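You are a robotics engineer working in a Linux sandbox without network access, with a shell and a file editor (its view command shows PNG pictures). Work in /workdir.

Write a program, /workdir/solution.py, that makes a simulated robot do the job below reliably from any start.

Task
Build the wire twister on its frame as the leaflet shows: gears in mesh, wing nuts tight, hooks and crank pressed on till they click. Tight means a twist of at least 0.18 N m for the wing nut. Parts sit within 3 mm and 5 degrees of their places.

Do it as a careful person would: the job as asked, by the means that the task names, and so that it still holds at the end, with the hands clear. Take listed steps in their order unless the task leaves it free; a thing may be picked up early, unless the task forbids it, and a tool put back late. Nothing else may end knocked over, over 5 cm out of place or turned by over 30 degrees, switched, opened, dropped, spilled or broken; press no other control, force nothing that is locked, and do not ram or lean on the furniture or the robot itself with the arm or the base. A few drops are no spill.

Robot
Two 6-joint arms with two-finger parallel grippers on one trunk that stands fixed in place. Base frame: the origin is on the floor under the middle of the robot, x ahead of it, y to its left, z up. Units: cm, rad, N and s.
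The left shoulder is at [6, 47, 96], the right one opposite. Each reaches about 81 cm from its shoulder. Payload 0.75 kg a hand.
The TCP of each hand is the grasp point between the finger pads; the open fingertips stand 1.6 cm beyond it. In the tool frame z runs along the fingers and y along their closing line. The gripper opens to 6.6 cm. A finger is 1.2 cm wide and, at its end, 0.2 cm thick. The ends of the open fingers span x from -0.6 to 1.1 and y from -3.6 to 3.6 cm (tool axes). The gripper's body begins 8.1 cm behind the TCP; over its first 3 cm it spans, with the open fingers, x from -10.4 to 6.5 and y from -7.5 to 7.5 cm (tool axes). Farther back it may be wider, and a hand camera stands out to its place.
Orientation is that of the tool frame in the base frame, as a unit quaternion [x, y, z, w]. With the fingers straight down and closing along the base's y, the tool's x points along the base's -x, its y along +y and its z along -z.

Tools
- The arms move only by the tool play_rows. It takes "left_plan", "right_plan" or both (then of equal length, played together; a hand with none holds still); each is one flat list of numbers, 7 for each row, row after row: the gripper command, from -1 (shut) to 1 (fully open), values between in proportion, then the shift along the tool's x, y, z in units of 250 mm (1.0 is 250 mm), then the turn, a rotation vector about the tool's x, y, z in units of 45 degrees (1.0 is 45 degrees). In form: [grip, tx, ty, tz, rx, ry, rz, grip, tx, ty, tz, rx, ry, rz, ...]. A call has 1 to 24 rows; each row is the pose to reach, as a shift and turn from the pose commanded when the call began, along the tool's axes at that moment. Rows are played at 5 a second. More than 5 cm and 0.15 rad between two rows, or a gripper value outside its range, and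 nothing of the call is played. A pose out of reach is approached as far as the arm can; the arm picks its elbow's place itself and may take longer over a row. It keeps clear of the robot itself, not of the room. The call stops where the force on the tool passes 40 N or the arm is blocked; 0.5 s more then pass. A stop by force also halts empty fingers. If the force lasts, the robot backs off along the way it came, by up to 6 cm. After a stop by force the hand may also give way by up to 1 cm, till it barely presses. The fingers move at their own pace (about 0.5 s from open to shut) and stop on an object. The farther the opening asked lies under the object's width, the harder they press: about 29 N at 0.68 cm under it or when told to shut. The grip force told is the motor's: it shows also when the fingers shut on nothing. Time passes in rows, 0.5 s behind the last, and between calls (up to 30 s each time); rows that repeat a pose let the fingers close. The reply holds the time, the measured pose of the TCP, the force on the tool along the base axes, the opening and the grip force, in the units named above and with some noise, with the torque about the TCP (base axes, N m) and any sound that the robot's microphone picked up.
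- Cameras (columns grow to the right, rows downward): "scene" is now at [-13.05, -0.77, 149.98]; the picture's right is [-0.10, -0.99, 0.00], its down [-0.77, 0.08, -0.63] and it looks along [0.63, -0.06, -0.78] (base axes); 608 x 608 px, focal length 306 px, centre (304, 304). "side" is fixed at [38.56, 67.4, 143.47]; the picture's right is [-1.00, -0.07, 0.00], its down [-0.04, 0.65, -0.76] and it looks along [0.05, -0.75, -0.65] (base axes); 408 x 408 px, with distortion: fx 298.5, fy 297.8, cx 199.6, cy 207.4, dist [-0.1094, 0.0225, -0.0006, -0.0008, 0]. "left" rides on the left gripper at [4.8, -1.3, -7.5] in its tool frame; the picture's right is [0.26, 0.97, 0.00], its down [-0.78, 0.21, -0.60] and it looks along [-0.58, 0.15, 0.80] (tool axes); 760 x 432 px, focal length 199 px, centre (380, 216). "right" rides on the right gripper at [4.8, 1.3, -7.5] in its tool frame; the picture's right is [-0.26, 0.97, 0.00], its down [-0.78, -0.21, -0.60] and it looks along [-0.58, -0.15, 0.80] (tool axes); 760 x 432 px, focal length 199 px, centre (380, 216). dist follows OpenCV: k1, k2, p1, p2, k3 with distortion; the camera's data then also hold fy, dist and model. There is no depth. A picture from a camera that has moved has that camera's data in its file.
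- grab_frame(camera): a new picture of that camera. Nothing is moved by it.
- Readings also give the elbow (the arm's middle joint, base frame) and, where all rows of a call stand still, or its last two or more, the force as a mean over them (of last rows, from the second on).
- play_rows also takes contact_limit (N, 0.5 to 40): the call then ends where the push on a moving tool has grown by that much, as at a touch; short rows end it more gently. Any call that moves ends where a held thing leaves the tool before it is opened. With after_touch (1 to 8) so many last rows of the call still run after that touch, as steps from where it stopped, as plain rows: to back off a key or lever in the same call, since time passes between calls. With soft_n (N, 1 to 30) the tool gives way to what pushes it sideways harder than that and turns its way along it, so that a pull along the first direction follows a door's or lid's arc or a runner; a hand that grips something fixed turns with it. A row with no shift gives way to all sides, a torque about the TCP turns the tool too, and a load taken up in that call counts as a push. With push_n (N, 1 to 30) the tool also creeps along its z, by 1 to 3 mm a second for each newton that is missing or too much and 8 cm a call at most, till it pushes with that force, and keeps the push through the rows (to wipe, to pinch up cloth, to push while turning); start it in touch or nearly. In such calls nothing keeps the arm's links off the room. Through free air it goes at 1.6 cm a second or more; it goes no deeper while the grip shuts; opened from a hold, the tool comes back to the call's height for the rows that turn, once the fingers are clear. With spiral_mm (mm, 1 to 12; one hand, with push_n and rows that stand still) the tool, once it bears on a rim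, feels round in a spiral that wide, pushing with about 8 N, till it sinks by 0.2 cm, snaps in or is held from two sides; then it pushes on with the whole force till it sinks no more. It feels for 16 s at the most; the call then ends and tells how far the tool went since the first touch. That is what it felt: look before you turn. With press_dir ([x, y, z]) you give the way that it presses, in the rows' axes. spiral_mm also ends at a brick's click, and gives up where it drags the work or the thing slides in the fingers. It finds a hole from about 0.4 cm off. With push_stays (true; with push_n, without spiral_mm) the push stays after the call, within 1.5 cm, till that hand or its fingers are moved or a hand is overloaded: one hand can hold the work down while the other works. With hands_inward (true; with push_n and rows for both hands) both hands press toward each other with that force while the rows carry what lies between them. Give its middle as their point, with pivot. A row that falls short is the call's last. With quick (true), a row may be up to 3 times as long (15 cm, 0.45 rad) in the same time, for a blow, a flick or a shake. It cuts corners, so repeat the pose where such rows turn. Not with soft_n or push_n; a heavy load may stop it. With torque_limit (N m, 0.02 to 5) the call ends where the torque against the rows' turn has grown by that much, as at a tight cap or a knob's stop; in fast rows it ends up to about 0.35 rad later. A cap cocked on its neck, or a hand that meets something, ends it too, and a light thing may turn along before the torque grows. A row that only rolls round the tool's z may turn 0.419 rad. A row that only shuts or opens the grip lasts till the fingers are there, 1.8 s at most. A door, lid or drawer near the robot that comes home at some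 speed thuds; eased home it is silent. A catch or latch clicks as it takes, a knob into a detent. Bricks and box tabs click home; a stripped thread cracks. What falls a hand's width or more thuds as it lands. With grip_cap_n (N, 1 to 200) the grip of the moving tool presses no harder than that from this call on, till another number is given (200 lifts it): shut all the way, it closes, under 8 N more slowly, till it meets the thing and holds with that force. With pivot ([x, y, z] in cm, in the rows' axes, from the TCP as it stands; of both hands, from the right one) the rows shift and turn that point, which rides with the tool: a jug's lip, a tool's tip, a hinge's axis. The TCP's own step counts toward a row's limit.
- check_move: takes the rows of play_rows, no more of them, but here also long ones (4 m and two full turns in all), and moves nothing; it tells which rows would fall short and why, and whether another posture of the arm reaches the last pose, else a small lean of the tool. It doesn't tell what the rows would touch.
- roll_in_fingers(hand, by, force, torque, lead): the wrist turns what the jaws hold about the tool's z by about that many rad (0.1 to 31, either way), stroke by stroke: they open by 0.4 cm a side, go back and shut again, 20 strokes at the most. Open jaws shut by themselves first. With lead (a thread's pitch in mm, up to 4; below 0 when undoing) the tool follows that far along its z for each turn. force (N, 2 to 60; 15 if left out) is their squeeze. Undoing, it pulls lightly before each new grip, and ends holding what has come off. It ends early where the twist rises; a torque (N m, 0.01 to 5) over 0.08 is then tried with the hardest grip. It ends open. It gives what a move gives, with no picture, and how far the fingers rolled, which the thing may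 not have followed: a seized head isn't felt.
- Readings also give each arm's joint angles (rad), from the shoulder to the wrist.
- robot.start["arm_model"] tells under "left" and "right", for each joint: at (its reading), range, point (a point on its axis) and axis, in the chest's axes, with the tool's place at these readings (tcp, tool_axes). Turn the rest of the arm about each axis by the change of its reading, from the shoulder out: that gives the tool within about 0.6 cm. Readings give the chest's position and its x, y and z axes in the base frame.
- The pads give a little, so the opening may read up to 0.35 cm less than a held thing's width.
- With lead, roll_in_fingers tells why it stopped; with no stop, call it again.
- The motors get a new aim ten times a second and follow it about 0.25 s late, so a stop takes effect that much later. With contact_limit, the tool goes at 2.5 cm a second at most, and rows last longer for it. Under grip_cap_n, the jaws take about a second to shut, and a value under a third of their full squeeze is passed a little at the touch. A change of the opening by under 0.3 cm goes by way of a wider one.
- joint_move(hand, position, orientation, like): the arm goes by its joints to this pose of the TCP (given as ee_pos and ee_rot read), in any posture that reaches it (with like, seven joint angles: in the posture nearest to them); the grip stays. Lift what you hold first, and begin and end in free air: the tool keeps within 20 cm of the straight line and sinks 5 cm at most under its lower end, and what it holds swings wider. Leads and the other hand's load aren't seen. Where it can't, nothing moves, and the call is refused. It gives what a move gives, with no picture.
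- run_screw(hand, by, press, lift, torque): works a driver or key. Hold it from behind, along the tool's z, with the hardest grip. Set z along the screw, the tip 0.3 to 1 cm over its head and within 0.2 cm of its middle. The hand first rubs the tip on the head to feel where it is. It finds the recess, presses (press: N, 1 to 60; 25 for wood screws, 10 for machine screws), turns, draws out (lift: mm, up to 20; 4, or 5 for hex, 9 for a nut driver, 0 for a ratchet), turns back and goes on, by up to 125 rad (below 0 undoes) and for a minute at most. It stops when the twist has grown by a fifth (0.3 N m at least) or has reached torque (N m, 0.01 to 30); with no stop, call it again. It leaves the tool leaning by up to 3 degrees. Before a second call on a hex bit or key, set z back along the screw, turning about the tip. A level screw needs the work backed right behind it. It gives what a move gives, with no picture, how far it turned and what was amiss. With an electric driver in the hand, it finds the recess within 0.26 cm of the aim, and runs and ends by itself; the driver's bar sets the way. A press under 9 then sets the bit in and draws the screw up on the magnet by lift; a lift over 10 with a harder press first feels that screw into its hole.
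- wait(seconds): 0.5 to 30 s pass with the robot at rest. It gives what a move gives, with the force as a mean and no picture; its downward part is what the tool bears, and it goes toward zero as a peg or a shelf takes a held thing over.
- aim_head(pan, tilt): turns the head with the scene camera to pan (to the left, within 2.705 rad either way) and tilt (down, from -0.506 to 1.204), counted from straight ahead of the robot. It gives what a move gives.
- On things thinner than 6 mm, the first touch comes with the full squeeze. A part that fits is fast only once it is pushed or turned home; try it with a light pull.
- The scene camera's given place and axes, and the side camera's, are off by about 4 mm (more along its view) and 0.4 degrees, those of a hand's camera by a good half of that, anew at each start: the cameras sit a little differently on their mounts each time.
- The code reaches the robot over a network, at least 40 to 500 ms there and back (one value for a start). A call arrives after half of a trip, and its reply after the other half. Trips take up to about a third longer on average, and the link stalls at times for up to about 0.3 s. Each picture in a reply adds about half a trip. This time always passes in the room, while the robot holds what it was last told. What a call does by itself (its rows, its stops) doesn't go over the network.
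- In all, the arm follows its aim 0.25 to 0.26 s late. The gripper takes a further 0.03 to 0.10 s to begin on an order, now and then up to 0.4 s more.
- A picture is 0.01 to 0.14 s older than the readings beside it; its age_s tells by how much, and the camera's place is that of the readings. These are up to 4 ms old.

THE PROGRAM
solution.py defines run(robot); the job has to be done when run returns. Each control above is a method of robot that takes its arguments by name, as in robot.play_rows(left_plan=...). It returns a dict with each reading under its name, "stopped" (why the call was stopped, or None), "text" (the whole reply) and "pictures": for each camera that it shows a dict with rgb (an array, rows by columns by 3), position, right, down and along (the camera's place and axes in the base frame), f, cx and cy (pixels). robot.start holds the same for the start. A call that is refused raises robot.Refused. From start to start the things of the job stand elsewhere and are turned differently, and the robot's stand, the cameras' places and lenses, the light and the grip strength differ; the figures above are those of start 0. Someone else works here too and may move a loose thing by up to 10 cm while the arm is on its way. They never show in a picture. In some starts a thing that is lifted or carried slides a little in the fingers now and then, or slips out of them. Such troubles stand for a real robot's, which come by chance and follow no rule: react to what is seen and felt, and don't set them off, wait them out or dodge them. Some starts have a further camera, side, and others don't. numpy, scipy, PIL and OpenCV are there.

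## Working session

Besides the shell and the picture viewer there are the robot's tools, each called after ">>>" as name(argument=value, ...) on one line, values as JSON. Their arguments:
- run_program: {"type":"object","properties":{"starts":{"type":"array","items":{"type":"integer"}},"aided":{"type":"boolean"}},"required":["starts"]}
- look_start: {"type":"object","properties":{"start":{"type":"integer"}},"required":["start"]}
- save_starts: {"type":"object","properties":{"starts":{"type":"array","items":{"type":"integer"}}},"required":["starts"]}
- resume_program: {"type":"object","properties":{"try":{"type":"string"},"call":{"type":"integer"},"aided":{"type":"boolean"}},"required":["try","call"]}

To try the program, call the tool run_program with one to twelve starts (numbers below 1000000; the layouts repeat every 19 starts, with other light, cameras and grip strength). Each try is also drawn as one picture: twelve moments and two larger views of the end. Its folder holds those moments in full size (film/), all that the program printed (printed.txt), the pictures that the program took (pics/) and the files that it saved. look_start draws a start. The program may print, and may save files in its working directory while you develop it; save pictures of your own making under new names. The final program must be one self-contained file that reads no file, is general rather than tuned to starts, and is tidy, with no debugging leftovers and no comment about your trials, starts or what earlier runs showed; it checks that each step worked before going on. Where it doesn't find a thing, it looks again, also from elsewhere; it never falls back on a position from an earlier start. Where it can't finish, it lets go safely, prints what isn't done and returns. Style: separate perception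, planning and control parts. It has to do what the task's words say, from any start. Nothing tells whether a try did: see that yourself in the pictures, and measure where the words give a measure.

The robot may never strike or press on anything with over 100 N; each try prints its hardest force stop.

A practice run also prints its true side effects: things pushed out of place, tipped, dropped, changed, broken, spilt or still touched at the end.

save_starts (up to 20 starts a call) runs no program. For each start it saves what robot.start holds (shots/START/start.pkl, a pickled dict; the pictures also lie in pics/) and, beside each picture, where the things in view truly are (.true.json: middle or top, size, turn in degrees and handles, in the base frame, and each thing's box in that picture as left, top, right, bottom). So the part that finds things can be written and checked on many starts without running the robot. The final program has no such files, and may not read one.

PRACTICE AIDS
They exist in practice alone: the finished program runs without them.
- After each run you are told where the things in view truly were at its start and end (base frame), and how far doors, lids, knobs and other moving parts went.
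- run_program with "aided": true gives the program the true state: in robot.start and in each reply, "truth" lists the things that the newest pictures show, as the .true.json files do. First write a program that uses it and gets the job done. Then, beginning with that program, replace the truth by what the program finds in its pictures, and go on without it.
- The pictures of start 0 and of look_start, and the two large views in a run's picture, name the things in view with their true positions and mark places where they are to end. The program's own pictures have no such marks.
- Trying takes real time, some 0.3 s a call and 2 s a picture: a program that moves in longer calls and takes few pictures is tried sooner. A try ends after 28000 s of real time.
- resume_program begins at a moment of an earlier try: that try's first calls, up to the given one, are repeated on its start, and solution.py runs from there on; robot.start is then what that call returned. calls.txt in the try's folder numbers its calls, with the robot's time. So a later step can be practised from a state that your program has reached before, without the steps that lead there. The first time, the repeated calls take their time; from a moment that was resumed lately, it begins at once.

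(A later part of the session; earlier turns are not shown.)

```bash
cd /workdir && cat src/f_search.py
```

```text
# ======================================================================================
# Perception: finding things
# ======================================================================================

def colour_maps(view):
    """How much each pixel is of each colour, judged against the green of the table."""
    if view.colours is None:
        logs = np.log(view.image + 8)
        warm, cool, light = logs[..., 0] - logs[..., 1], logs[..., 2] - logs[..., 1], logs.mean(2)
        green = (warm < -0.08) & (warm > -0.5) & (np.abs(cool + 0.05) < 0.2) & (light > 3.9) & (view.free > 0)
        usual = [np.median(layer[green]) if green.sum() > 500 else default
                 for layer, default in ((warm, -0.22), (cool, -0.07), (light, 4.9))]
        warm, cool, light = warm - usual[0], cool - usual[1], light - usual[2]
        small = cv2.resize(view.image, None, fx=0.25, fy=0.25, interpolation=cv2.INTER_AREA).astype(np.uint8)
        ground = np.log(cv2.resize(cv2.medianBlur(small, 21), light.shape[::-1]).astype(np.float32) + 8)
        glare = ramp(view.image[..., 1], 215, 240)
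        grey = ramp(warm, 0.06, 0.14) * ramp(-warm, -0.55, -0.4) * ramp(cool, -0.1, 0) * ramp(-cool, -0.45, -0.3)
        view.colours = {
            "blue": ramp(cool - warm, 0.3, 0.6),
            "red": ramp(warm, 0.55, 0.85) * ramp(cool, -0.7, -0.45),
            "yellow": ramp(-cool, 0.22, 0.55) * ramp(warm, 0, 0.12) * ramp(-warm, -0.9, -0.65),
            "black": ramp(-light, 0.35, 0.75) * ramp(-np.abs(warm - 0.15), -0.45, -0.3) * ramp(cool, -0.3, -0.1),
            "white": ramp(light, -0.3, 0) * ramp(warm, 0.05, 0.13) * ramp(cool, -0.06, 0.02) * ramp(-warm, -0.5, -0.35),
            "pale": ramp(light, 0, 0.2) * ramp(warm, 0.05, 0.15) * ramp(cool, -0.45, -0.25),
            "table": ramp(-np.hypot(warm, cool), -0.2, -0.1),
            "steel": (ramp(np.linalg.norm(logs - ground, axis=2) + np.abs(warm), 0.12, 0.4)
                      * ramp(-np.hypot(warm - 0.12, cool - 0.03), -0.45, -0.28))}
        view.colours["black"] = np.maximum(view.colours["black"], grey * ramp(-light, -0.2, 0))
        view.colours["brass"] = np.maximum(view.colours["yellow"], 0.8 * glare)
    return view.colours


def colour_map(view, name):
    """A colour's map; "not red" and the like stand for any other colour."""
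    maps = colour_maps(view)
    return 1 - maps[name[4:]] if name.startswith("not ") else maps[name]


def paint_score(shape, view, place):
    """From 0 to 1: how well the colours suit the shape at this place."""
    score = 1.0
    for name, points in shape.paint.items():
        pixels = view.project(apply(place, points))
        shown = view.shows(pixels)
        score *= np.sum(view.sample(colour_map(view, name), pixels) * shown) / max(shown.sum(), 0.5 * len(shown))
    return score


def paint_map(shape, view, spots):
    """How well the shape's two rings of colour suit, for each spot of a level grid."""
    scores, step = 1.0, spots[1, 0, 0] - spots[0, 0, 0]
    for name, points in list(shape.paint.items())[:2]:
        pixels = view.project(spots + points[0, 2] * UP)
        shown = view.shows(pixels).astype(np.float32)
        cells = np.round(points[:, :2] / step).astype(int)
        kernel = np.zeros((2 * np.abs(cells).max() + 1,) * 2, np.float32)
        np.add.at(kernel, tuple((cells + len(kernel) // 2).T), 1 / len(cells))
        total, share = (cv2.filter2D(layer, -1, kernel) for layer in (view.sample(colour_map(view, name), pixels) * shown, shown))
        scores = scores * total / np.maximum(share, 0.5)
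    return cv2.GaussianBlur(scores, (0, 0), 1.0)


@dataclass
class Find:
    score: float
    place: np.ndarray


def turns_of(shape, step=0.25):
    """The turns at which the shape looks different, so close that its rim moves by about this step."""
    size = np.abs(np.vstack([points for points, _ in shape.edges])[:, :2]).max()
    count = int(shape.period * size / (step + 0.2 * step * size)) + 1
    return np.arange(count) * shape.period / count


def rate(shape, view, place, floor=0.0):
    """About 1 where the picture shows the shape at this place; its colours count at least the floor."""
    return max(edge_score(shape, view, place), 0) * np.sqrt(max(paint_score(shape, view, place), floor)) / shape.clarity


def pixel_grid(view, place, reach):
    return square_grid(reach, max(0.1, 1.2 * np.linalg.norm(place[:3, 3] - view.camera[:3, 3]) / view.focal))


def locate(shape, view, place, reach, turns=(0,), floor=0.5):
    """The best upright place of the shape within this reach of the given one, at its height."""
    _, place = best_place(shape, view, place, pixel_grid(view, place, reach), turns)
    place = fit_place(shape, [view], place, [0.3, 0.3, 0.01, 0.002, 0.002, 0.1 if shape.period else 1e-4], (2, 2, 1.5))
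    return Find(rate(shape, view, place, floor), place)


def sight_frame(shape, view, place, reach, swing=6 * DEG):
    """Where the view shows the frame, which is expected at this place and may be off by the reach."""
    spread = [0.15, 0.15, 1e-3, 1e-4, 1e-4, 0.01]
    turns = np.arange(-swing, swing + DEG, 2 * DEG)
    _, afar = best_place(shape, view, place, square_grid(reach, 0.15 + 0.02 * reach), turns, 1.5 + 0.1 * reach)
    near, far = (fit_place(shape, [view], start, spread, (4, 3, 2, 1.5)) for start in (place, afar))
    near, far = (Find(edge_score(shape, view, found), found) for found in (near, far))
    return far if far.score > near.score + 0.06 else near


def sight_cover(view, place):
    """The cover's pose near the given one; it is so large that one view tells its distance too."""
    outward = unit((place[:3, 3] - view.camera[:3, 3]) * LEVEL)
    _, place = best_place(COVER, view, place, square_grid(0.72, 0.06, [outward, UP]) - 0.2 * UP, blur=0.8)
    return fit_place(COVER, [view], place, [0.3, 0.3, 0.3, 0.02, 0.02, 0.03], (4, 3, 2, 1.5))


def sight_held(shape, view, tool, held, may_have_tipped):
    """Where the view shows a part that the tool held so. It may have slid down, or tipped between the pads."""
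    expected, yaw = tool @ held, 0.03 if shape.period else 1e-4
    if shape is COVER:
        return sight_cover(view, expected)
    best = fit_place(shape, [view], expected, [0.1, 0.1, 0.03, 0.002, 0.002, yaw], (1.5, 1.5))
    best = Find(edge_score(shape, view, best) + 0.1, between(expected, best, 0.5))
    for pitch in np.arange(-32, 33, 4) * DEG if may_have_tipped else (0,):
        tipped = spun(expected, apply(tool, BETWEEN_TIPS - 0.3 * UP), pitch, tool[:3, 1])
        _, place = best_place(shape, view, tipped, np.outer(np.arange(-1.5, 0.5, 0.05), UP), blur=0.8)
        place = fit_place(shape, [view], place, [0.05, 0.05, 0.15, 0.002, 0.002, yaw], (2, 1.5, 1.5))
        score = edge_score(shape, view, place) - 0.2 * abs(pitch)
        if score > best.score:
            best = Find(score, place)
    return best.place


def sight_seated(kind, view, seat):
    """Where the view shows a part that is in its seat, with some play, or sits higher up on the seat's axis."""
    shape = kind.shape
    turns = (0,) if kind is COVERS else turns_of(shape, 0.15)
    _, place = best_place(shape, view, seat, np.outer(np.arange(-0.1, kind.depth + 0.3, 0.05), UP), turns)
    place = fit_place(shape, [view], place, [0.03, 0.03, 0.2, 0.002, 0.002, 0.1 if shape.period else 1e-4], (2, 1.5))
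    on_axis = Find(rate(shape, view, place, 0.5), place)
    if kind is NUTS:
        return on_axis
    seated = locate(shape, view, seat, 0.3, turns)
    return on_axis if on_axis.score > seated.score + 0.15 else seated


def level_grid(area, height, step):
    return np.stack(np.meshgrid(*(np.arange(*span, step) for span in area), [height], indexing="ij"), -1)[:, :, 0]


def search(shape, view, height, radius, count, spare=12):
    """Upright things of this shape that stand at this height near the camera, the best first.

    So many are expected, and so many spare patches of their colour are tried as well.
    """
    spots = level_grid(KIT_AREA, height, 0.25)
    scores = paint_map(shape, view, spots) * (np.linalg.norm(spots[..., :2] - view.camera[:2, 3], axis=-1) < radius)
    peaks = np.argwhere((scores >= cv2.dilate(scores, np.ones((9, 9)))) & (scores > 0.15))
    hints = []
    for peak in sorted(map(tuple, peaks), key=lambda peak: -scores[peak])[:count + spare]:
        start, core = pose(spots[peak]), shape.core or shape
        score, place = best_place(core, view, start, pixel_grid(view, start, shape.slack), turns_of(core))
        hints.append(Find(score * np.sqrt(scores[peak]), place))
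    hints = [hint for hint in distinct(hints)[:count + 1] if hint.score > 0.08]
    return distinct([locate(shape, view, hint.place, 0.3, turns_of(shape) if shape.core else (0,), 0.0) for hint in hints])


def distinct(finds, gap=1.5):
    kept = []
    for find in sorted(finds, key=lambda find: -find.score):
        if all(spacing(find.place, other.place) > gap for other in kept):
            kept.append(find)
    return kept


def sight_parts(view, bench, kinds):
    """The loose parts of these kinds that the view seems to show."""
    return [Part(kind, find.place, find.score) for kind in kinds
            for find in search(kind.shape, view, bench.table + kind.rest, 32, bench.wanted(kind))
            if find.score > 0.5 and bench.may_lie_at(kind, find.place)]


def take_stock(sighted, bench):
    """Gives each spot to the kind that suits it best, and keeps as many parts as are wanted."""
    parts = distinct(sighted, 2.2)
    return [part for kind in KINDS for part in [part for part in parts if part.kind is kind][:bench.wanted(kind)]]


def unexplained(view, colour, bench):
    """Two layers: the colour's map, and where it counts; it does not count on known things of that colour."""
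    colours, counts = colour_map(view, colour), view.free.copy()
    for x, y, radius, top in bench.pillars():
        corners = np.vstack([ring(radius + 0.15, z, 10, (x, y)) for z in (top + 0.1, max(top - 3.5, bench.table))])
        corners = apply(inverse(view.camera), corners)
        if corners[:, 2].min() > 1:
            outline = cv2.convexHull(view.pixels(corners).round().astype(np.int32))
            inside = cv2.fillConvexPoly(np.zeros(counts.shape, np.uint8), outline, 1)
            if cv2.mean(colours, inside)[0] > 0.2:
                counts[inside > 0] = 0
    return np.dstack([colours * counts, counts]).astype(np.float32)


def colour_hints(shape, views, bench, middle, reach):
    """Points near the middle at which the views agree on a patch of the shape's colour and size, the best first."""
    (colour, body), = shape.paint.items()
    size, hints = 0.3 + np.sqrt(np.var(body, axis=0).sum()), []
    area = [np.clip((at - reach, at + reach), *span) for at, span in zip(middle, TABLE_TOP)]
    maps = [unexplained(view, colour, bench) for view in views]
    for height in bench.table + np.arange(0.9, 9, 0.6):
        spots, layers = level_grid(np.add(area, (-3, 3)), height, 0.25), []
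        for view, pair in zip(views, maps):
            pair = view.sample(pair, view.project(spots))
            inner, outer = (cv2.GaussianBlur(pair, (0, 0), width * size) for width in (1.6, 6))
            contrast = inner[..., 0] / np.maximum(inner[..., 1], 0.7) - outer[..., 0] / np.maximum(outer[..., 1], 0.3)
            layers.append(np.ma.array(contrast, mask=pair[..., 1] < 0.9))
        layers = np.ma.stack(layers)
        scores = ((layers.min(0) + layers.mean(0)) / 2).filled(0) * ramp(layers.count(0), 0.8, 2.4)
        peaks = (scores >= cv2.dilate(scores, np.ones((7, 7)))) & (scores > 0.08)
        hints += [Find(score * (1 - 0.4 * np.linalg.norm(spot[:2] - middle[:2]) / (reach + 3)), pose(spot))
                  for score, spot in zip(scores[peaks], spots[peaks])]
    return distinct(hints, 2.5)


def attitudes(shape, count):
    """Rotations that stand the shape's axis in so many directions, with each of its turns about that axis."""
    return [about_z(2.4 * index) @ about_y(np.arccos(1 - 2 * index / (count - 1))) @ about_z(roll)
            for index in range(count) for roll in turns_of(shape, 0.4)]


def sight_stray(shape, views, point):
    """The pose, leaning in any way, that suits the views best for a shape whose coloured piece is at this point."""
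    heart = next(iter(shape.paint.values())).mean(0)
    shifts, rough = square_grid(0.61, 0.15, np.eye(3)), []
    for rotation in attitudes(shape, 120):
        place = pose(point - rotation @ heart, rotation)
        scores = sum(edge_scores(shape, view, place, shifts, 1.5, 80) for view in views)
        rough.append(Find(scores.max(), shifted(place, shifts[scores.argmax()])))
    finds = []
    for find in sorted(rough, key=lambda find: -find.score)[:14]:
        place = fit_place(shape, views, find.place, [0.3] * 3 + [0.2] * 3, (4, 3, 2, 2, 1.5))
        finds.append(Find(np.mean([rate(shape, view, place, 0.3) for view in views]), place))
    return max(finds, key=lambda find: find.score)


class TableMap:
    """Which cells of the table some view has shown bare, and which all views have shown in a strong colour."""
    BIN_HEIGHT = 7.0

    def __init__(self, height):
        self.height, self.cells = height, level_grid(TABLE_TOP, height, 1.0)
        self.bare = np.zeros(self.cells.shape[:2], bool)
        self.vivid = np.full(self.cells.shape[:2], np.nan)

    def add(self, view):
        pixels, maps = view.project(self.cells + 0.5 * UP), colour_maps(view)
        shown = view.shows(pixels)
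        vivid = view.sample(np.max([maps[name] for name in ("red", "blue", "yellow")], axis=0), pixels)
        self.bare |= shown & (view.sample(maps["table"], pixels) > 0.5)
        self.vivid[shown] = np.fmin(self.vivid, vivid)[shown]

    def bins(self):
        """Upright cylinders (x, y, radius, top) that fill the storage bins."""
        _, labels, stats, _ = cv2.connectedComponentsWithStats((self.vivid > 0.5).astype(np.uint8))
        filled = (labels > 0) & (stats[labels, cv2.CC_STAT_AREA] > 25)
        cells = self.cells[::2, ::2][filled[::2, ::2]]
        return np.c_[cells[:, :2], np.full((len(cells), 2), (2.0, self.height + self.BIN_HEIGHT))]

    def room(self):
        """The cells, and for each how far the bare table reaches round it."""
        room = cv2.distanceTransform(np.pad(self.bare, 1).astype(np.uint8), cv2.DIST_L2, 5)[1:-1, 1:-1]
        return self.cells.reshape(-1, 3), room.ravel()
```

```bash
cd /workdir && cat src/g_planning.py
```

```text
# ======================================================================================
# Planning: what is known of the bench
# ======================================================================================

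def pillars_at(place, pillars):
    """Rows of x, y, radius and top of upright cylinders, taken from a thing's axes to the base's."""
    return np.array([np.r_[apply(place, (x, y, 0))[:2], radius, place[2, 3] + height]
                     for x, y, radius, height in pillars])


def pillars_of(parts):
    return np.vstack([np.zeros((0, 4))] + [pillars_at(part.place, part.kind.pillars) for part in parts])


def beside(points, pillars):
    """For each point (rows) the level distance to each of these cylinders."""
    return np.linalg.norm(points[:, None, :2] - pillars[:, :2], axis=-1) - pillars[:, 2]


def gaps(points, pillars):
    """For each point the distance to the nearest of these cylinders."""
    return np.maximum(beside(points, pillars), points[:, 2:] - pillars[:, 3]).min(axis=1, initial=np.inf)


class Bench:
    """What is known of the frame, of the parts on it (placed in its axes) and of the loose parts."""
    MIDDLE = (40, -2)  # a spot that both hands reach with ease

    def __init__(self):
        self.frame, self.table, self.map = None, TABLE_HEIGHT, None
        self.loose, self.built = [], {}
        self.stale = True  # whether the loose parts have to be looked for anew
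        self.lost = None  # a part that has fallen, placed where that happened
        self.mistaken = []  # parts that a close look did not bear out
        self.mishaps = []  # poses of the tool at which taking a part has failed
        self.stands = np.zeros((0, 4))  # rough cylinders for the rack and the tray
        self.bins = np.zeros((0, 4))

    def stock(self, kind):
        """The loose parts of this kind to choose from; one that has fallen goes first."""
        parts = [part for part in self.loose if part.kind is kind]
        return [part for part in parts if part.astray] or parts

    def wanted(self, kind):
        return kind.count - sum(slot.kind is kind for slot in self.built)

    def lacks(self, kind):
        return sum(part.kind is kind for part in self.loose) < self.wanted(kind)

    def fitted(self, kind):
        return next(part for part in self.built.values() if part.kind is kind)

    def shape(self):
        return assembly_shape(self.built.values())

    def may_lie_at(self, kind, place):
        x, y, _ = (inverse(self.frame) @ place)[:3, 3]
        doubts = sum(part.kind is kind and spacing(part.place, place) < 1 for part in self.mistaken)
        return (abs(x) > 7.0 or abs(y + 1.5) > 9.2) and doubts < 2

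    def set_stock(self, parts, table_map):
        self.loose, self.stale, self.map, self.bins = parts, False, table_map, table_map.bins()
        stands = [(*part.place[:2, 3], part.kind.stand, part.place[2, 3] + part.kind.depth)
                  for part in parts if part.kind.stand and not part.astray]
        self.stands = np.vstack([self.stands, np.reshape(stands, (-1, 4))])

    def seat(self, slot):
        """The place of the slot's part in the frame's axes; a gear is turned to mesh with the large one."""
        yaw = 0.0
        if slot.kind in MESHING:
            toward = np.arctan2(slot.spot[1], slot.spot[0])
            phase = (yaw_of(self.fitted(LARGE_GEARS).place) - toward) / LARGE_GEAR.period
            yaw = toward + np.pi + (0.5 - phase) * slot.kind.shape.period
        return pose((*slot.spot, slot.height), about_z(yaw))

    def pillars(self, *clear):
        """The cylinders that all known things fill, but for those at these places."""
        def stays(place):
            return all(np.linalg.norm(place[:2] - other[:2, 3]) > 0.5 for other in clear)

        parts = self.loose + [Part(part.kind, self.frame @ part.place) for part in self.built.values()]
        studs = pillars_at(self.frame, [(x, y, 0.4, STUD_HEIGHT) for x, y in STUDS.values()])
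        return np.vstack([DECK, self.bins, pillars_of([part for part in parts if stays(part.place[:, 3])])]
                         + [stud for stud in studs if stays(stud)])

    def board(self):
        """Rough cylinders for the frame's board."""
        return pillars_at(self.frame, slab(*BOARD_SIDES, 0))

    def snags(self):
        """The things that are only roughly known."""
        return np.vstack([self.stands, self.board()])

    def free_spots(self, radius):
        """Bare spots of the table with so much room round them; the open ones near the middle come first."""
        spots, room = self.map.room()
        room = np.minimum(room, beside(spots, np.vstack([self.pillars(), self.board() + (0, 0, 3, 0)])).min(axis=1))
        merits = np.minimum(room, radius + 3) - 0.2 * np.linalg.norm(spots[:, :2] - self.MIDDLE, axis=1)
        best = [index for index in np.argsort(-merits) if room[index] > radius][:500]
        return distinct([Find(merits[index], pose(spots[index])) for index in best], 3.5)


# ======================================================================================
# Planning: the ways of the hands
# ======================================================================================

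GRIPPER_BODY = np.array([(x, y, -8.1) for x in (-10.4, -5, 0, 3) for y in np.linspace(-7.5, 7.5, 9)]
                        + [(6.5, y, -8.1) for y in np.linspace(-3.5, 3.5, 5)])
FINGER_SKIN = np.array([a + (b - a) * share for hull in FINGER_HULLS[:2] for a, b in itertools.combinations(hull, 2)
                        for share in (0, 0.25, 0.5, 0.75, 1)])
FINGER_SKIN = np.unique(np.round(FINGER_SKIN / 0.2), axis=0) * 0.2


def hand_points(opening):
    return np.vstack(on_fingers(FINGER_SKIN, opening) + [GRIPPER_BODY])


def posture_cost(model, tool):
    """Nothing for an easy posture, more near a limit or a straight wrist, infinite out of reach."""
    joints = model.joints_for(tool, 1)
    room = min((joints[2] - 0.53) / 0.2, (1.2 - joints[1]) / 0.08, (joints[4] - 0.2) / 0.25,
               (1.75 - joints[4]) / 0.2, (1.9 - abs(joints[3])) / 0.6, (2.8 - abs(joints[5])) / 0.5)
    return np.inf if room < 0 else (1 - min(room, 1)) ** 2


def within_reach(model, tool):
    """The pose, drawn in toward the shoulder as far as need be."""
    inward = unit((SHOULDERS[model.side] - tool[:3, 3]) * LEVEL)
    for _ in range(30):
        joints = model.joints_for(tool)
        if joints[2] > 0.55 and joints[1] < 1.19:
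            break
        tool = shifted(tool, 0.6 * inward)
    return tool


def viewing_pose(model, target, rotation, distance):
    """A pose from which the camera sees the target just below the fingertips."""
    camera = model.mount()
    ray = camera[:3, :3] @ unit(np.array([0, -0.33, 1]))
    return within_reach(model, pose(target - rotation @ (camera[:3, 3] + distance * ray), rotation))


def straight(start, end, step=2.5):
    """Poses along a straight line, the last steps shorter."""
    change = difference(end, start)
    count = int(max(np.linalg.norm(change[:3]) / step, np.linalg.norm(change[3:]) / 0.09)) + 1
    return [nudged(start, share * change) for share in eased(count)]


def eased(count):
    return np.r_[np.arange(1, count), count - 0.3, count] / count


def at_least(height):
    """A rule for how high the TCP passes: no lower than this."""
    return lambda tool: max(tool[2, 3], height)


def above_all(bench):
    return at_least(bench.pillars()[:, 3].max() + 6.0)


def just_clear(bench, points):
    """A rule for how high the TCP passes: so that these points of the tool's axes just clear what is below."""
    things = np.vstack([bench.pillars(), bench.snags()])

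    def height(tool):
        placed = apply(tool, points)
        least = np.where(beside(placed, things) < 2.0, things[:, 3] + 1.8, 0).max(axis=1, initial=bench.table + 3.2)
        return tool[2, 3] + np.max(least - placed[:, 2])

    return height


def plan_route(model, start, goal, passing_height, step):
    """Joint readings that lead up as far as need be, across by the joints, and down to the goal."""
    up, over = (raised(tool, max(0, passing_height(tool) - tool[2, 3])) for tool in (start, goal))
    first, last = model.joints_for(up), model.joints_for(over)
    count = int(max(np.linalg.norm(difference(over, up)[:3]) / step, np.abs(last - first).max() / 0.11)) + 1
    tools = [model.tool_at(first + share * (last - first)) for share in np.r_[0, eased(count)]]
    heights = np.array([up[2, 3]] + [passing_height(tool) for tool in tools[1:-1]] + [over[2, 3]])
    run = np.cumsum([0] + [spacing(a, b) for a, b in zip(tools, tools[1:])])
    heights = np.max(heights - 0.7 * np.abs(run - run[:, None]), axis=1)
    tools = [raised(tool, height - tool[2, 3]) for tool, height in zip(tools, heights)]
    return [model.joints_for(tool) for tool in straight(start, tools[0]) + tools[1:] + straight(tools[-1], goal)]


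# ======================================================================================
# Planning: which hand holds a part, and how
# ======================================================================================

SPARE_OPENING = 1.3
FORK_HEIGHT = 0.8


class Site:
    """The surroundings of a place at which a hand takes a part or sets it down."""

    def __init__(self, bench, place, pillars, width, astray=False):
        def near(rows):
            return rows[beside(place[None, :3, 3], rows)[0] < 18]

        self.floor, self.points = bench.table + 0.1, hand_points(min(width + SPARE_OPENING, FULL_OPENING))
        self.pillars = near(pillars)
        self.snags = near(bench.snags()) if astray or place[2, 3] < bench.table + 0.35 else np.zeros((0, 4))
        self.mishaps = [tool for tool in bench.mishaps if spacing(tool, place) < 4]

    def cost(self, model, tool):
        """How awkward this pose is. The hand must keep off the pillars, and had better keep off the snags."""
        cost = posture_cost(model, tool)
        if np.isfinite(cost):
            cost = max(cost, posture_cost(model, backed(tool, 6)))
        if not np.isfinite(cost):
            return cost
        points = apply(tool, self.points)
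        room, rough_room = (gaps(points[points[:, 2] < rows[:, 3].max(initial=0) + 2], rows).min(initial=np.inf)
                            for rows in (self.pillars, self.snags))
        if room < 0.15 or points[:, 2].min() < self.floor:
            return np.inf
        changes = [difference(tool, other) for other in self.mishaps]
        repeats = sum(np.linalg.norm(change[:3]) < 1.5 and np.linalg.norm(change[3:]) < 30 * DEG for change in changes)
        return (cost + 2 * (1 - min(room, 1)) ** 2 + 2 * ramp(-rough_room, -0.7, 1.0) + 3 * repeats
                + 0.1 * wrap(azimuth_of(tool) - bearing(model.side, tool[:3, 3])) ** 2)


def axial_hold(kind, azimuth, tilt):
    """The tool's pose in a part's axes when the pads lie on either side of its axis."""
    rotation = hand_rotation(azimuth, tilt)
    on_axis = BETWEEN_TIPS + [0.6 * np.sin(tilt), 0, 0]
    return pose(np.r_[-(rotation @ on_axis)[:2], kind.tips - (rotation @ FINGER_TIP[1])[2]], rotation)


def azimuth_pairs(side, part, goal, keyed):
    """Azimuths of the hand where it takes the part, and where it sets it down (turned as the goal, if keyed)."""
    kind, here, there = part.kind, bearing(side, part.place[:3, 3]), bearing(side, goal[:3, 3])
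    if kind.sideways is None:
        picks = here + np.arange(-150, 151, 10) * DEG
    else:
        along = here + wrap(yaw_of(part.place) + kind.facing - here, np.pi)
        picks = np.unique(np.add.outer(along + np.pi * np.arange(-1, 2), kind.sideways * np.arange(-1, 2)))
    for pick in picks[np.abs(picks - here) < (155 if part.astray else 125) * DEG]:
        places = there + np.arange(-60, 61, 10) * DEG
        if keyed:
            period = kind.shape.period
            places = there + wrap(pick + yaw_of(goal) - yaw_of(part.place) - there, period) + period * np.arange(-2, 3)
        yield from ((pick, place) for place in places[np.abs(places - there) < 125 * DEG])


@dataclass
class Transfer:
    """How a hand takes a part and sets it down."""
    part: Part
    side: str
    hold: np.ndarray  # the tool's pose in the part's axes
    width: float  # of the part between the fingers
    end: np.ndarray  # the part's pose where it is set down
    cost: float
    keyed: bool = False  # whether the part has to end turned as its goal is
    held: np.ndarray = None  # the part's pose in the tool's axes, once it is gripped

    @property
    def tilt(self):
        return np.pi - lean_of(self.hold)

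    def grasp(self):
        return self.part.place @ self.hold

    def arrival(self, goal):
        """The goal, turned as the held part is to arrive there."""
        yaw = yaw_of(self.end @ self.hold @ self.held)
        if self.keyed:
            yaw += wrap(yaw_of(goal) - yaw, self.part.kind.shape.period)
        return pose(goal[:3, 3], about_z(yaw))

    def load(self):
        """Points round the hand and the part that it holds, in the tool's axes."""
        return np.vstack([hand_points(self.width), apply(self.held, self.part.kind.hull)])


def plan_transfer(model, bench, part, goal, keyed, swing, best=None):
    """The cheapest way for this arm to bring the part upright to the goal, and to turn it there by the swing.

    If it has none that is cheaper than the best so far, that one is returned.
    """
    kind, pillars, ends = part.kind, bench.pillars(part.place, goal), (part.place, goal)
    sites = Site(bench, part.place, pillars, kind.width, part.astray), Site(bench, goal, pillars, kind.width)

    @functools.cache
    def rounded_cost(end, degrees, tilt):
        return sites[end].cost(model, ends[end] @ axial_hold(kind, degrees * DEG - yaw_of(ends[end]), tilt))

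    def cost(end, azimuth, tilt):
        return rounded_cost(end, 2 * round(azimuth / (2 * DEG)), tilt)

    pairs = list(azimuth_pairs(model.side, part, goal, keyed)) if lean_of(part.place) < 80 * DEG else []
    for tilt in np.arange(0, 46, 3) * DEG:
        for pick, place in pairs:
            limit, total = best.cost if best else np.inf, 2.5 * tilt ** 2
            if total < limit:
                total += max(cost(1, place, tilt), cost(1, place - swing, tilt))
            if total < limit:
                total += cost(0, pick, tilt)
            if total < limit:
                pick_turn = pick - yaw_of(part.place)
                best = Transfer(part, model.side, axial_hold(kind, pick_turn, tilt), kind.width,
                                pose(goal[:3, 3], about_z(place - pick_turn)), total, keyed)
    return best


def best_transfer(models, bench, parts, goal, keyed, swing=0.0):
    """The cheapest transfer of one of these parts to the goal by one of these arms, or None."""
    best = None
    for part, model in sorted(itertools.product(parts, models), key=lambda pair: span(pair[1].side, pair[0].place)):
        best = plan_transfer(model, bench, part, goal, keyed, swing, best)
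    return best


def plan_relay(models, bench, kind, goal, limit):
    """A transfer to a free spot from which the hand nearer the goal takes the part on; None if it costs too much."""
    taker = next(model for model in models if model.side == nearer_side(goal))
    options, oblong, keyed = [], kind.sideways is not None, kind in KEYED
    spots = bench.free_spots(max(kind.radius + 1, 3))[:20]
    for spot, turned in itertools.product(spots, (0, 30 * DEG, -30 * DEG) if oblong else (0,)):
        stop = spot.place @ pose(rotation=about_z(bearing(taker.side, spot.place[:3, 3]) + turned - kind.facing))
        second = plan_transfer(taker, bench, Part(kind, stop), goal, keyed, kind.swing)
        first = second and best_transfer(models, bench, bench.stock(kind), stop, oblong or kind is COVERS)
        if first and max(first.cost, second.cost) < limit:
            options.append((first.cost + second.cost - 0.1 * spot.score, first))
        if len(options) == 8:
            break
    return min(options, key=lambda option: option[0], default=(0, None))[1]


def plan_fetch(models, bench, slot):
    """The next transfer of a part for this slot, and whether it ends there or on the table."""
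    kind, goal = slot.kind, bench.frame @ bench.seat(slot)
    direct = best_transfer(models, bench, bench.stock(kind), goal, kind in KEYED, kind.swing)
    if direct is None or (kind is NUTS and direct.tilt > 20 * DEG and direct.side != nearer_side(goal)):
        limit = np.inf
    else:
        limit = direct.cost - 2 if not kind.stand else 0
    relay = plan_relay(models, bench, kind, goal, limit) if limit > 1 else None
    if not (relay or direct):
        raise Setback(f"no hand can bring a {kind.shape.name} to its place")
    return relay or direct, relay is None


def fork_pose(position, azimuth, tilt, roll):
    """The tool's pose with its fingertips on either side of a wing nut's hub, rolled clockwise by so much."""
    leaning = hand_rotation(azimuth, tilt)
    rotation = leaning @ about_z(roll)
    between_tips = position + FORK_HEIGHT * UP - 0.6 * np.sin(tilt) * leaning[:, 0]
    return pose(between_tips - rotation @ BETWEEN_TIPS, rotation)


def fork_tilt(model, position, limit):
    """The least tilt at which this arm works at ease on a wing nut, or None."""
    for tilt in np.arange(0, limit + DEG, 3 * DEG):
        if posture_cost(model, fork_pose(position, bearing(model.side, position), tilt, 0)) == 0:
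            return tilt
    return None


def working_place(models, bench, slot):
    """Where to slide the frame, sideways over free table, for a hand to stand nearly upright on this wing nut."""
    position = apply(bench.frame, (*slot.spot, slot.height))
    others, options = np.vstack([bench.stands, bench.bins, pillars_of(bench.loose)]), []
    for model in models:
        way = np.array([0, np.sign(SHOULDERS[model.side][1]), 0])
        far = next((far for far in range(26) if fork_tilt(model, position + far * way, 15 * DEG) is not None), None)
        if far is not None:
            swept = np.vstack([bench.board()[:, :3] * LEVEL + share * far * way for share in (0.5, 1)])
            crowded = far > 0 and gaps(swept, others).min(initial=np.inf) < 1.5
            options.append((crowded, far, shifted(bench.frame, (far + (far > 0)) * way)))
    if not options:
        raise Setback(f"the {slot.name} is out of reach")
    return min(options, key=lambda option: option[:2])[2]
```

```bash
cd /workdir && cat src/h_control.py
```

```text
# ======================================================================================
# Control: one soft arm
# ======================================================================================

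class Arm:
    """Moves the true tool along given poses, making up for the sag and friction of the joints."""
    SAG = np.array([0, 0.045, 0.022, 0.025, 0.025, 0])  # rad for each metre of gravity lever
    FRICTION = np.array([0.002, 0.004, 0.0075, 0.0025, 0.003, 0.0025])  # rad of lag
    LOAD_FRICTION = np.array([0, 0.022, 0, 0, 0, 0])  # more lag for each metre of gravity lever
    STIFFNESS = np.array([75, 280, 300, 65, 70, 30])  # N m / rad
    MAX_ROWS = 24

    def __init__(self, robot, side):
        self.robot, self.side = robot, side
        self.model = ArmModel(side)
        self.grip = FULL_OPENING
        self.clicked = False
        self.extra_lag = np.zeros((2, 6))  # learnt, for each joint turning up and turning down
        self.take_in(robot.start)
        self.lose_aim()
        self.model.mounts.append(inverse(self.read) @ camera_pose(robot.start["pictures"][side]))

    def take_in(self, reply):
        self.reply = reply
        self.joints = np.array(reply[f"{self.side}_joint angles"])[[0, 1, 3, 4, 5, 6]] * JOINT_SIGNS[self.side]
        self.read = pose(reply[f"{self.side}_ee_pos"], Rotation.from_quat(reply[f"{self.side}_ee_rot"]).as_matrix())
        self.opening = reply[f"{self.side}_opening"]
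        self.clicked |= "snap" in reply["text"] or "click" in reply["text"]
        if reply["stopped"] or "out of reach" in reply["text"]:
            self.lose_aim()

    def lose_aim(self):
        """The commanded pose is kept by dead reckoning; after a stop it can only be guessed."""
        self.aim, self.aim_is_known = self.aim_for(solve_joints(self.side, self.read)), False

    @property
    def tool(self):
        return self.model.correction(self.joints) @ self.read

    def shoot(self):
        picture = self.robot.grab_frame(camera=self.side)["pictures"][self.side]
        if len(self.model.mounts) < 8:
            self.model.mounts.append(inverse(self.read) @ camera_pose(picture))
        return Shot(self.model, picture, self.joints, self.opening)

    def aim_for(self, joints, heading=np.zeros(6), push=None):
        """The pose to command so that joints that turn this way come to these readings and push so."""
        levers = gravity_levers(joints)
        lag = self.FRICTION + self.LOAD_FRICTION * np.abs(levers) + np.where(heading > 0, *self.extra_lag)
        aim = joints - self.SAG * levers + heading * lag
        if push is not None:
            aim = aim + jacobian(joints)[:3].T @ push / 100 / self.STIFFNESS
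        return forward(self.side, aim)

    def play(self, aims, **options):
        """Commands these poses, five a second, with further ones where a step is too long."""
        aims = list(aims)
        while aims:
            plan, last = [], self.aim
            while aims and len(plan) < 7 * self.MAX_ROWS:
                change = difference(aims[0], last)
                count = int(max(np.linalg.norm(change[:3]) / 4.8, np.linalg.norm(change[3:]) / 0.145)) + 1
                last = aims.pop(0) if count == 1 else nudged(last, change / count)
                step = inverse(self.aim) @ last
                plan += [2 * self.grip / FULL_OPENING - 1, *(step[:3, 3] / 25), *(turn_vector(step) / (np.pi / 4))]
            reply = self.robot.play_rows(**{f"{self.side}_plan": [float(value) for value in plan]}, **options)
            self.aim = last
            self.take_in(reply)
            if reply["stopped"]:
                return False
        return True

    def trace(self, path, pushes=None, dwell=2, **options):
        """Follows a list of joint readings. Without pushes the joints are left relaxed at its end."""
        aims, heading, last = [], np.zeros(6), solve_joints(self.side, self.read)
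        for index, joints in enumerate(path):
            heading = np.clip(heading + (joints - last) / 0.001, -1, 1)
            aims.append(self.aim_for(joints, heading, None if pushes is None else pushes[index]))
            last = joints
        aims += aims[-1:] * dwell
        if pushes is None:
            aims.append(self.aim_for(last))
        return self.play(aims, **options), heading

    def move(self, *goals, step=2.5, **options):
        """Goes through these true poses on straight lines."""
        poses = [tool for start, end in zip((self.tool,) + goals, goals) for tool in straight(start, end, step)]
        return self.trace([self.model.joints_for(tool) for tool in poses], **options)[0]

    def rise(self, passing_height, extra=0.0):
        """Goes straight up to the height that the rule asks for."""
        lack = passing_height(self.tool) - self.tool[2, 3] + extra
        if lack > 0.3:
            self.move(raised(self.tool, lack))

    def travel(self, goal, passing_height, step=3.5):
        """Goes to the goal, passing at the height that the rule asks for."""
        if not self.aim_is_known:
            self.rise(passing_height, 2.0)
            self.jump(raised(self.tool, 2))
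        if not self.trace(plan_route(self.model, self.tool, goal, passing_height, step))[0]:
            raise Setback(f"the {self.side} arm was stopped on its way")

    def jump(self, goal):
        """Goes to a pose in free air by the robot's own joint move, which also resets the aim."""
        aim = self.aim_for(self.model.joints_for(goal))
        like = np.insert(solve_joints(self.side, aim) * JOINT_SIGNS[self.side], 2, 0)
        try:
            reply = self.robot.joint_move(hand=self.side, position=aim[:3, 3].tolist(), like=like.tolist(),
                                          orientation=Rotation.from_matrix(aim[:3, :3]).as_quat().tolist())
        except self.robot.Refused:
            return False
        self.aim, self.aim_is_known = aim, True
        self.take_in(reply)
        return True

    def miss(self, goal):
        return difference(goal, self.tool)

    def height_over(self, goal):
        return -self.miss(goal)[2]

    def settle(self, goal, level=0.08, height=0.2, tries=4):
        """Steps toward a pose close by till the tool is within these distances of it."""
        for tried in range(tries + 1):
            miss = self.miss(goal)
            if np.linalg.norm(miss[:2]) < level and abs(miss[2]) < height and np.linalg.norm(miss[3:]) < 0.8 * DEG:
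                return True
            if tried == tries:
                break
            start, target = solve_joints(self.side, self.read), self.model.joints_for(goal)
            count = int(np.linalg.norm(miss[:3]) / 0.7) + 1
            free, heading = self.trace([start + share * (target - start) for share in eased(count)])
            if not free:
                return False
            short = (target - solve_joints(self.side, self.read)) * heading
            for row, sign in enumerate((1, -1)):
                self.extra_lag[row] += 0.2 * np.clip(short, -0.006, 0.006) * (heading * sign > 0.5)
            self.extra_lag = np.clip(self.extra_lag, -0.01, 0.012)
        return False

    def lower(self, goal, force, step=0.25, dwell=3):
        """Goes slowly to a pose below, and ends pressing down with this force."""
        path = [self.model.joints_for(tool) for tool in straight(self.tool, goal, step)]
        rise = np.arange(1, int(force / 2.5) + 2)
        pushes = [0 * UP] * len(path) + [-force * UP * share for share in rise / rise[-1]]
        return self.trace(path + path[-1:] * len(rise), pushes, dwell)[0]

    def wiggle(self, middle, radius, force, twist=0.0, pivot=None):
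        """Rubs round a pose while pressing down, and turns to and fro about an upright through the pivot."""
        pivot = middle[:3, 3] if pivot is None else pivot
        path, pushes = [], []
        for index in range(1, 19):
            share, along = min(index / 2, 1, (18 - index) / 2), about_z(index * np.pi / 4)
            swung = spun(middle, pivot, twist * np.sin(index * np.pi / 9))
            path.append(self.model.joints_for(shifted(swung, share * radius * along[:, 0])))
            pushes.append(force * (0.3 * share * along[:, 1] - UP))
        return self.trace(path, pushes)[0]

    def relax(self):
        self.trace([solve_joints(self.side, self.read)], dwell=0)

    def set_grip(self, opening):
        self.grip = float(np.clip(opening, 0, FULL_OPENING))
        self.play([self.aim] * 2)


# ======================================================================================
# Control: the hand in touch with the work
# ======================================================================================

class Hand(Arm):
    """An arm that fits parts. A seat is the tool's pose when the part that it holds is home."""
    DRAG_LIFT = 6.5  # N; somewhat less than the frame weighs
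    DRAG_PUSH = 12.0

    def holds(self, width, tolerance=0.5):
        return self.grip == 0 and abs(self.opening - width + 0.1) < tolerance

    def enter(self, seat, depth, twist=0.0, pivot=None):
        """Lowers the held part into the mouth of its place; returns whether it has found its way in."""
        self.settle(raised(seat, depth + 0.4), 0.08, 0.25, 5)
        note("mouth miss", self.miss(raised(seat, depth + 0.4)))
        self.lower(raised(seat, depth - 0.25), 1.0)
        note("lowered", self.miss(raised(seat, depth)))
        for radius in (0.1, 0.2):
            if self.height_over(seat) > depth - 0.22:
                self.wiggle(raised(seat, self.height_over(seat) - 0.15), radius, 1.5, twist, pivot)
                note("rubbed", self.miss(raised(seat, depth)))
        return self.height_over(seat) <= depth - 0.22

    def slide_in(self, seat, depth, twist=0.0, pivot=None):
        """Lowers the held part into or onto its place; returns whether it got there."""
        if not self.enter(seat, depth, min(twist, 1.5 * DEG), pivot):
            return False
        self.lower(seat, 1.5)
        note("pressed", self.miss(seat))
        for radius in (0.05, 0.12):
            if self.height_over(seat) > 0.2:
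                self.wiggle(raised(seat, self.height_over(seat) - 0.2), radius, 2.5, twist, pivot)
                self.lower(seat, 2)
                note("wiggled", self.miss(seat))
        return self.height_over(seat) < 0.5

    def snap_on(self, seat, depth):
        """Presses the held part on till it clicks, harder only where it is nearly home; returns whether it clicked."""
        self.clicked = False
        if self.slide_in(seat, depth):
            for force in (3, 6, 10, 15, 20, 25):
                if self.clicked or not self.lower(seat, force) or self.height_over(seat) > 0.35:
                    break
                note("pressed", force, self.miss(seat), self.opening)
        return self.clicked

    def start_thread(self, seat, pivot):
        """Sets the held wing nut on its stud and turns it till the thread takes; returns whether it sits there."""
        self.settle(raised(seat, NUTS.depth + 0.45), 0.06, 0.25, 8)
        self.lower(raised(seat, NUTS.depth - 0.25), 1.5)
        note("on stud", self.miss(seat))
        resting = raised(seat, self.height_over(seat) - 0.1)
        path = [self.model.joints_for(spun(resting, pivot, -angle)) for angle in NUTS.swing * eased(10)]
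        self.trace(path, [-2 * UP] * len(path))
        note("swung", self.miss(spun(seat, pivot, -NUTS.swing)))
        return self.height_over(seat) < NUTS.depth + 0.35

    def drag(self, goal):
        """Slides what the hand holds over the table, easing its weight and learning the push that this takes."""
        stage, lift, push, under_way = self.tool, self.DRAG_LIFT, 8 * unit(self.miss(goal)[:3] * LEVEL), False
        for _ in range(int(spacing(stage, goal) / 2.4) + 6):
            if spacing(self.tool, goal) < 1.2:
                break
            start, stage = stage, between(stage, goal, min(1, 2.4 / (spacing(stage, goal) + 1e-6)))
            taking_up = [] if under_way else [(start, lift * up * UP + on * push)
                                              for up, on in ((0.5, 0), (1, 0.3), (1, 0.65), (1, 1), (1, 1))]
            steps = taking_up + [(tool, lift * UP + push) for tool in straight(start, stage, 0.5) + [stage] * 3]
            under_way = self.play([self.aim_for(self.model.joints_for(tool), push=force) for tool, force in steps])
            note("drawn", self.miss(stage), push, lift, self.opening)
            if under_way:
                push = push + 0.8 * self.miss(stage)[:3] * LEVEL
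                push = push * min(1, self.DRAG_PUSH / np.linalg.norm(push))
            else:
                self.aim = self.read
                stage, lift = shifted(goal, -self.miss(goal)[:3] * LEVEL), min(lift + 1.5, 11)
        self.relax()

    def let_go(self, kind, width):
        """Opens the fingers, and draws them off till they are clear of the part and of what it sits on."""
        self.relax()
        self.set_grip(width + SPARE_OPENING)
        self.move(backed(self.tool, max(3.0, max(kind.height, kind.depth) - kind.tips + 1)), step=1.2)


class Fork:
    """Turns a wing nut by its wings, with a finger on either side of its hub."""
    WIDE, NARROW = 5.2, 2.4  # the openings at which the fingers pass the wings, and push them
    PLAY = 48 * DEG  # the roll from square to the wings till the fingers meet them
    SNUG, TIGHT = 0.125, 0.25  # N m; tight is well over what is asked

    def __init__(self, hand, place):
        self.hand, self.position = hand, place[:3, 3].copy()
        self.azimuth, self.tilt = bearing(hand.side, self.position), fork_tilt(hand.model, self.position, 24 * DEG)
        if self.tilt is None:
            raise Setback("the wing nut is out of reach")
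        self.roll = wrap(self.azimuth - yaw_of(place) + 45 * DEG, np.pi) - 45 * DEG

    def tool(self, roll):
        return fork_pose(self.position, self.azimuth, self.tilt, roll)

    def sweep(self, end, step, **options):
        """Rolls to this angle; returns whether it got there unhindered."""
        rolls = self.roll + (end - self.roll) * eased(int(abs(end - self.roll) / step) + 1)
        self.roll = end
        return self.hand.trace([self.hand.model.joints_for(self.tool(roll)) for roll in rolls], **options)[0]

    def approach(self):
        self.hand.grip = self.WIDE
        above = raised(self.tool(self.roll), 2.5)
        self.hand.travel(above, at_least(above[2, 3]))

    def engage(self):
        ready = self.hand.settle(self.tool(self.roll), 0.15, 0.3, 6)
        if ready:
            self.hand.set_grip(self.NARROW)
        return ready

    def withdraw(self):
        """Lifts the fingers off; returns whether the last sweep had ended at its twist."""
        firm = "torque" in str(self.hand.reply["stopped"])
        note("fork", self.roll / DEG, self.hand.miss(self.tool(self.roll)), self.hand.reply[self.hand.side + "_moment"][2])
        self.hand.set_grip(self.WIDE)
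        self.hand.move(raised(self.hand.tool, 3.5))
        return firm

    def run_down(self, lowest):
        """Turns the nut, half a turn at a stroke; returns whether it has become snug."""
        self.approach()
        for _ in range(16):
            square = self.roll
            if not (self.engage() and self.sweep(np.pi / 2 + self.PLAY / 2, 0.12, torque_limit=self.SNUG)):
                break
            sunk = THREAD_PITCH * max(self.roll - square - self.PLAY, 0) / (2 * np.pi)
            self.position[2] = max(self.position[2] - sunk, lowest)
            self.hand.set_grip(self.WIDE)
            self.sweep(self.roll - self.PLAY - np.pi, 0.14)
        return self.withdraw()

    def draw_tight(self):
        """Turns the snug nut slowly on; returns whether it has become tight."""
        self.approach()
        if self.engage() and self.sweep(self.roll + self.PLAY / 2, 0.13):
            self.sweep(self.roll + self.PLAY / 2 + 30 * DEG, 0.05, torque_limit=self.TIGHT)
        return self.withdraw()
```

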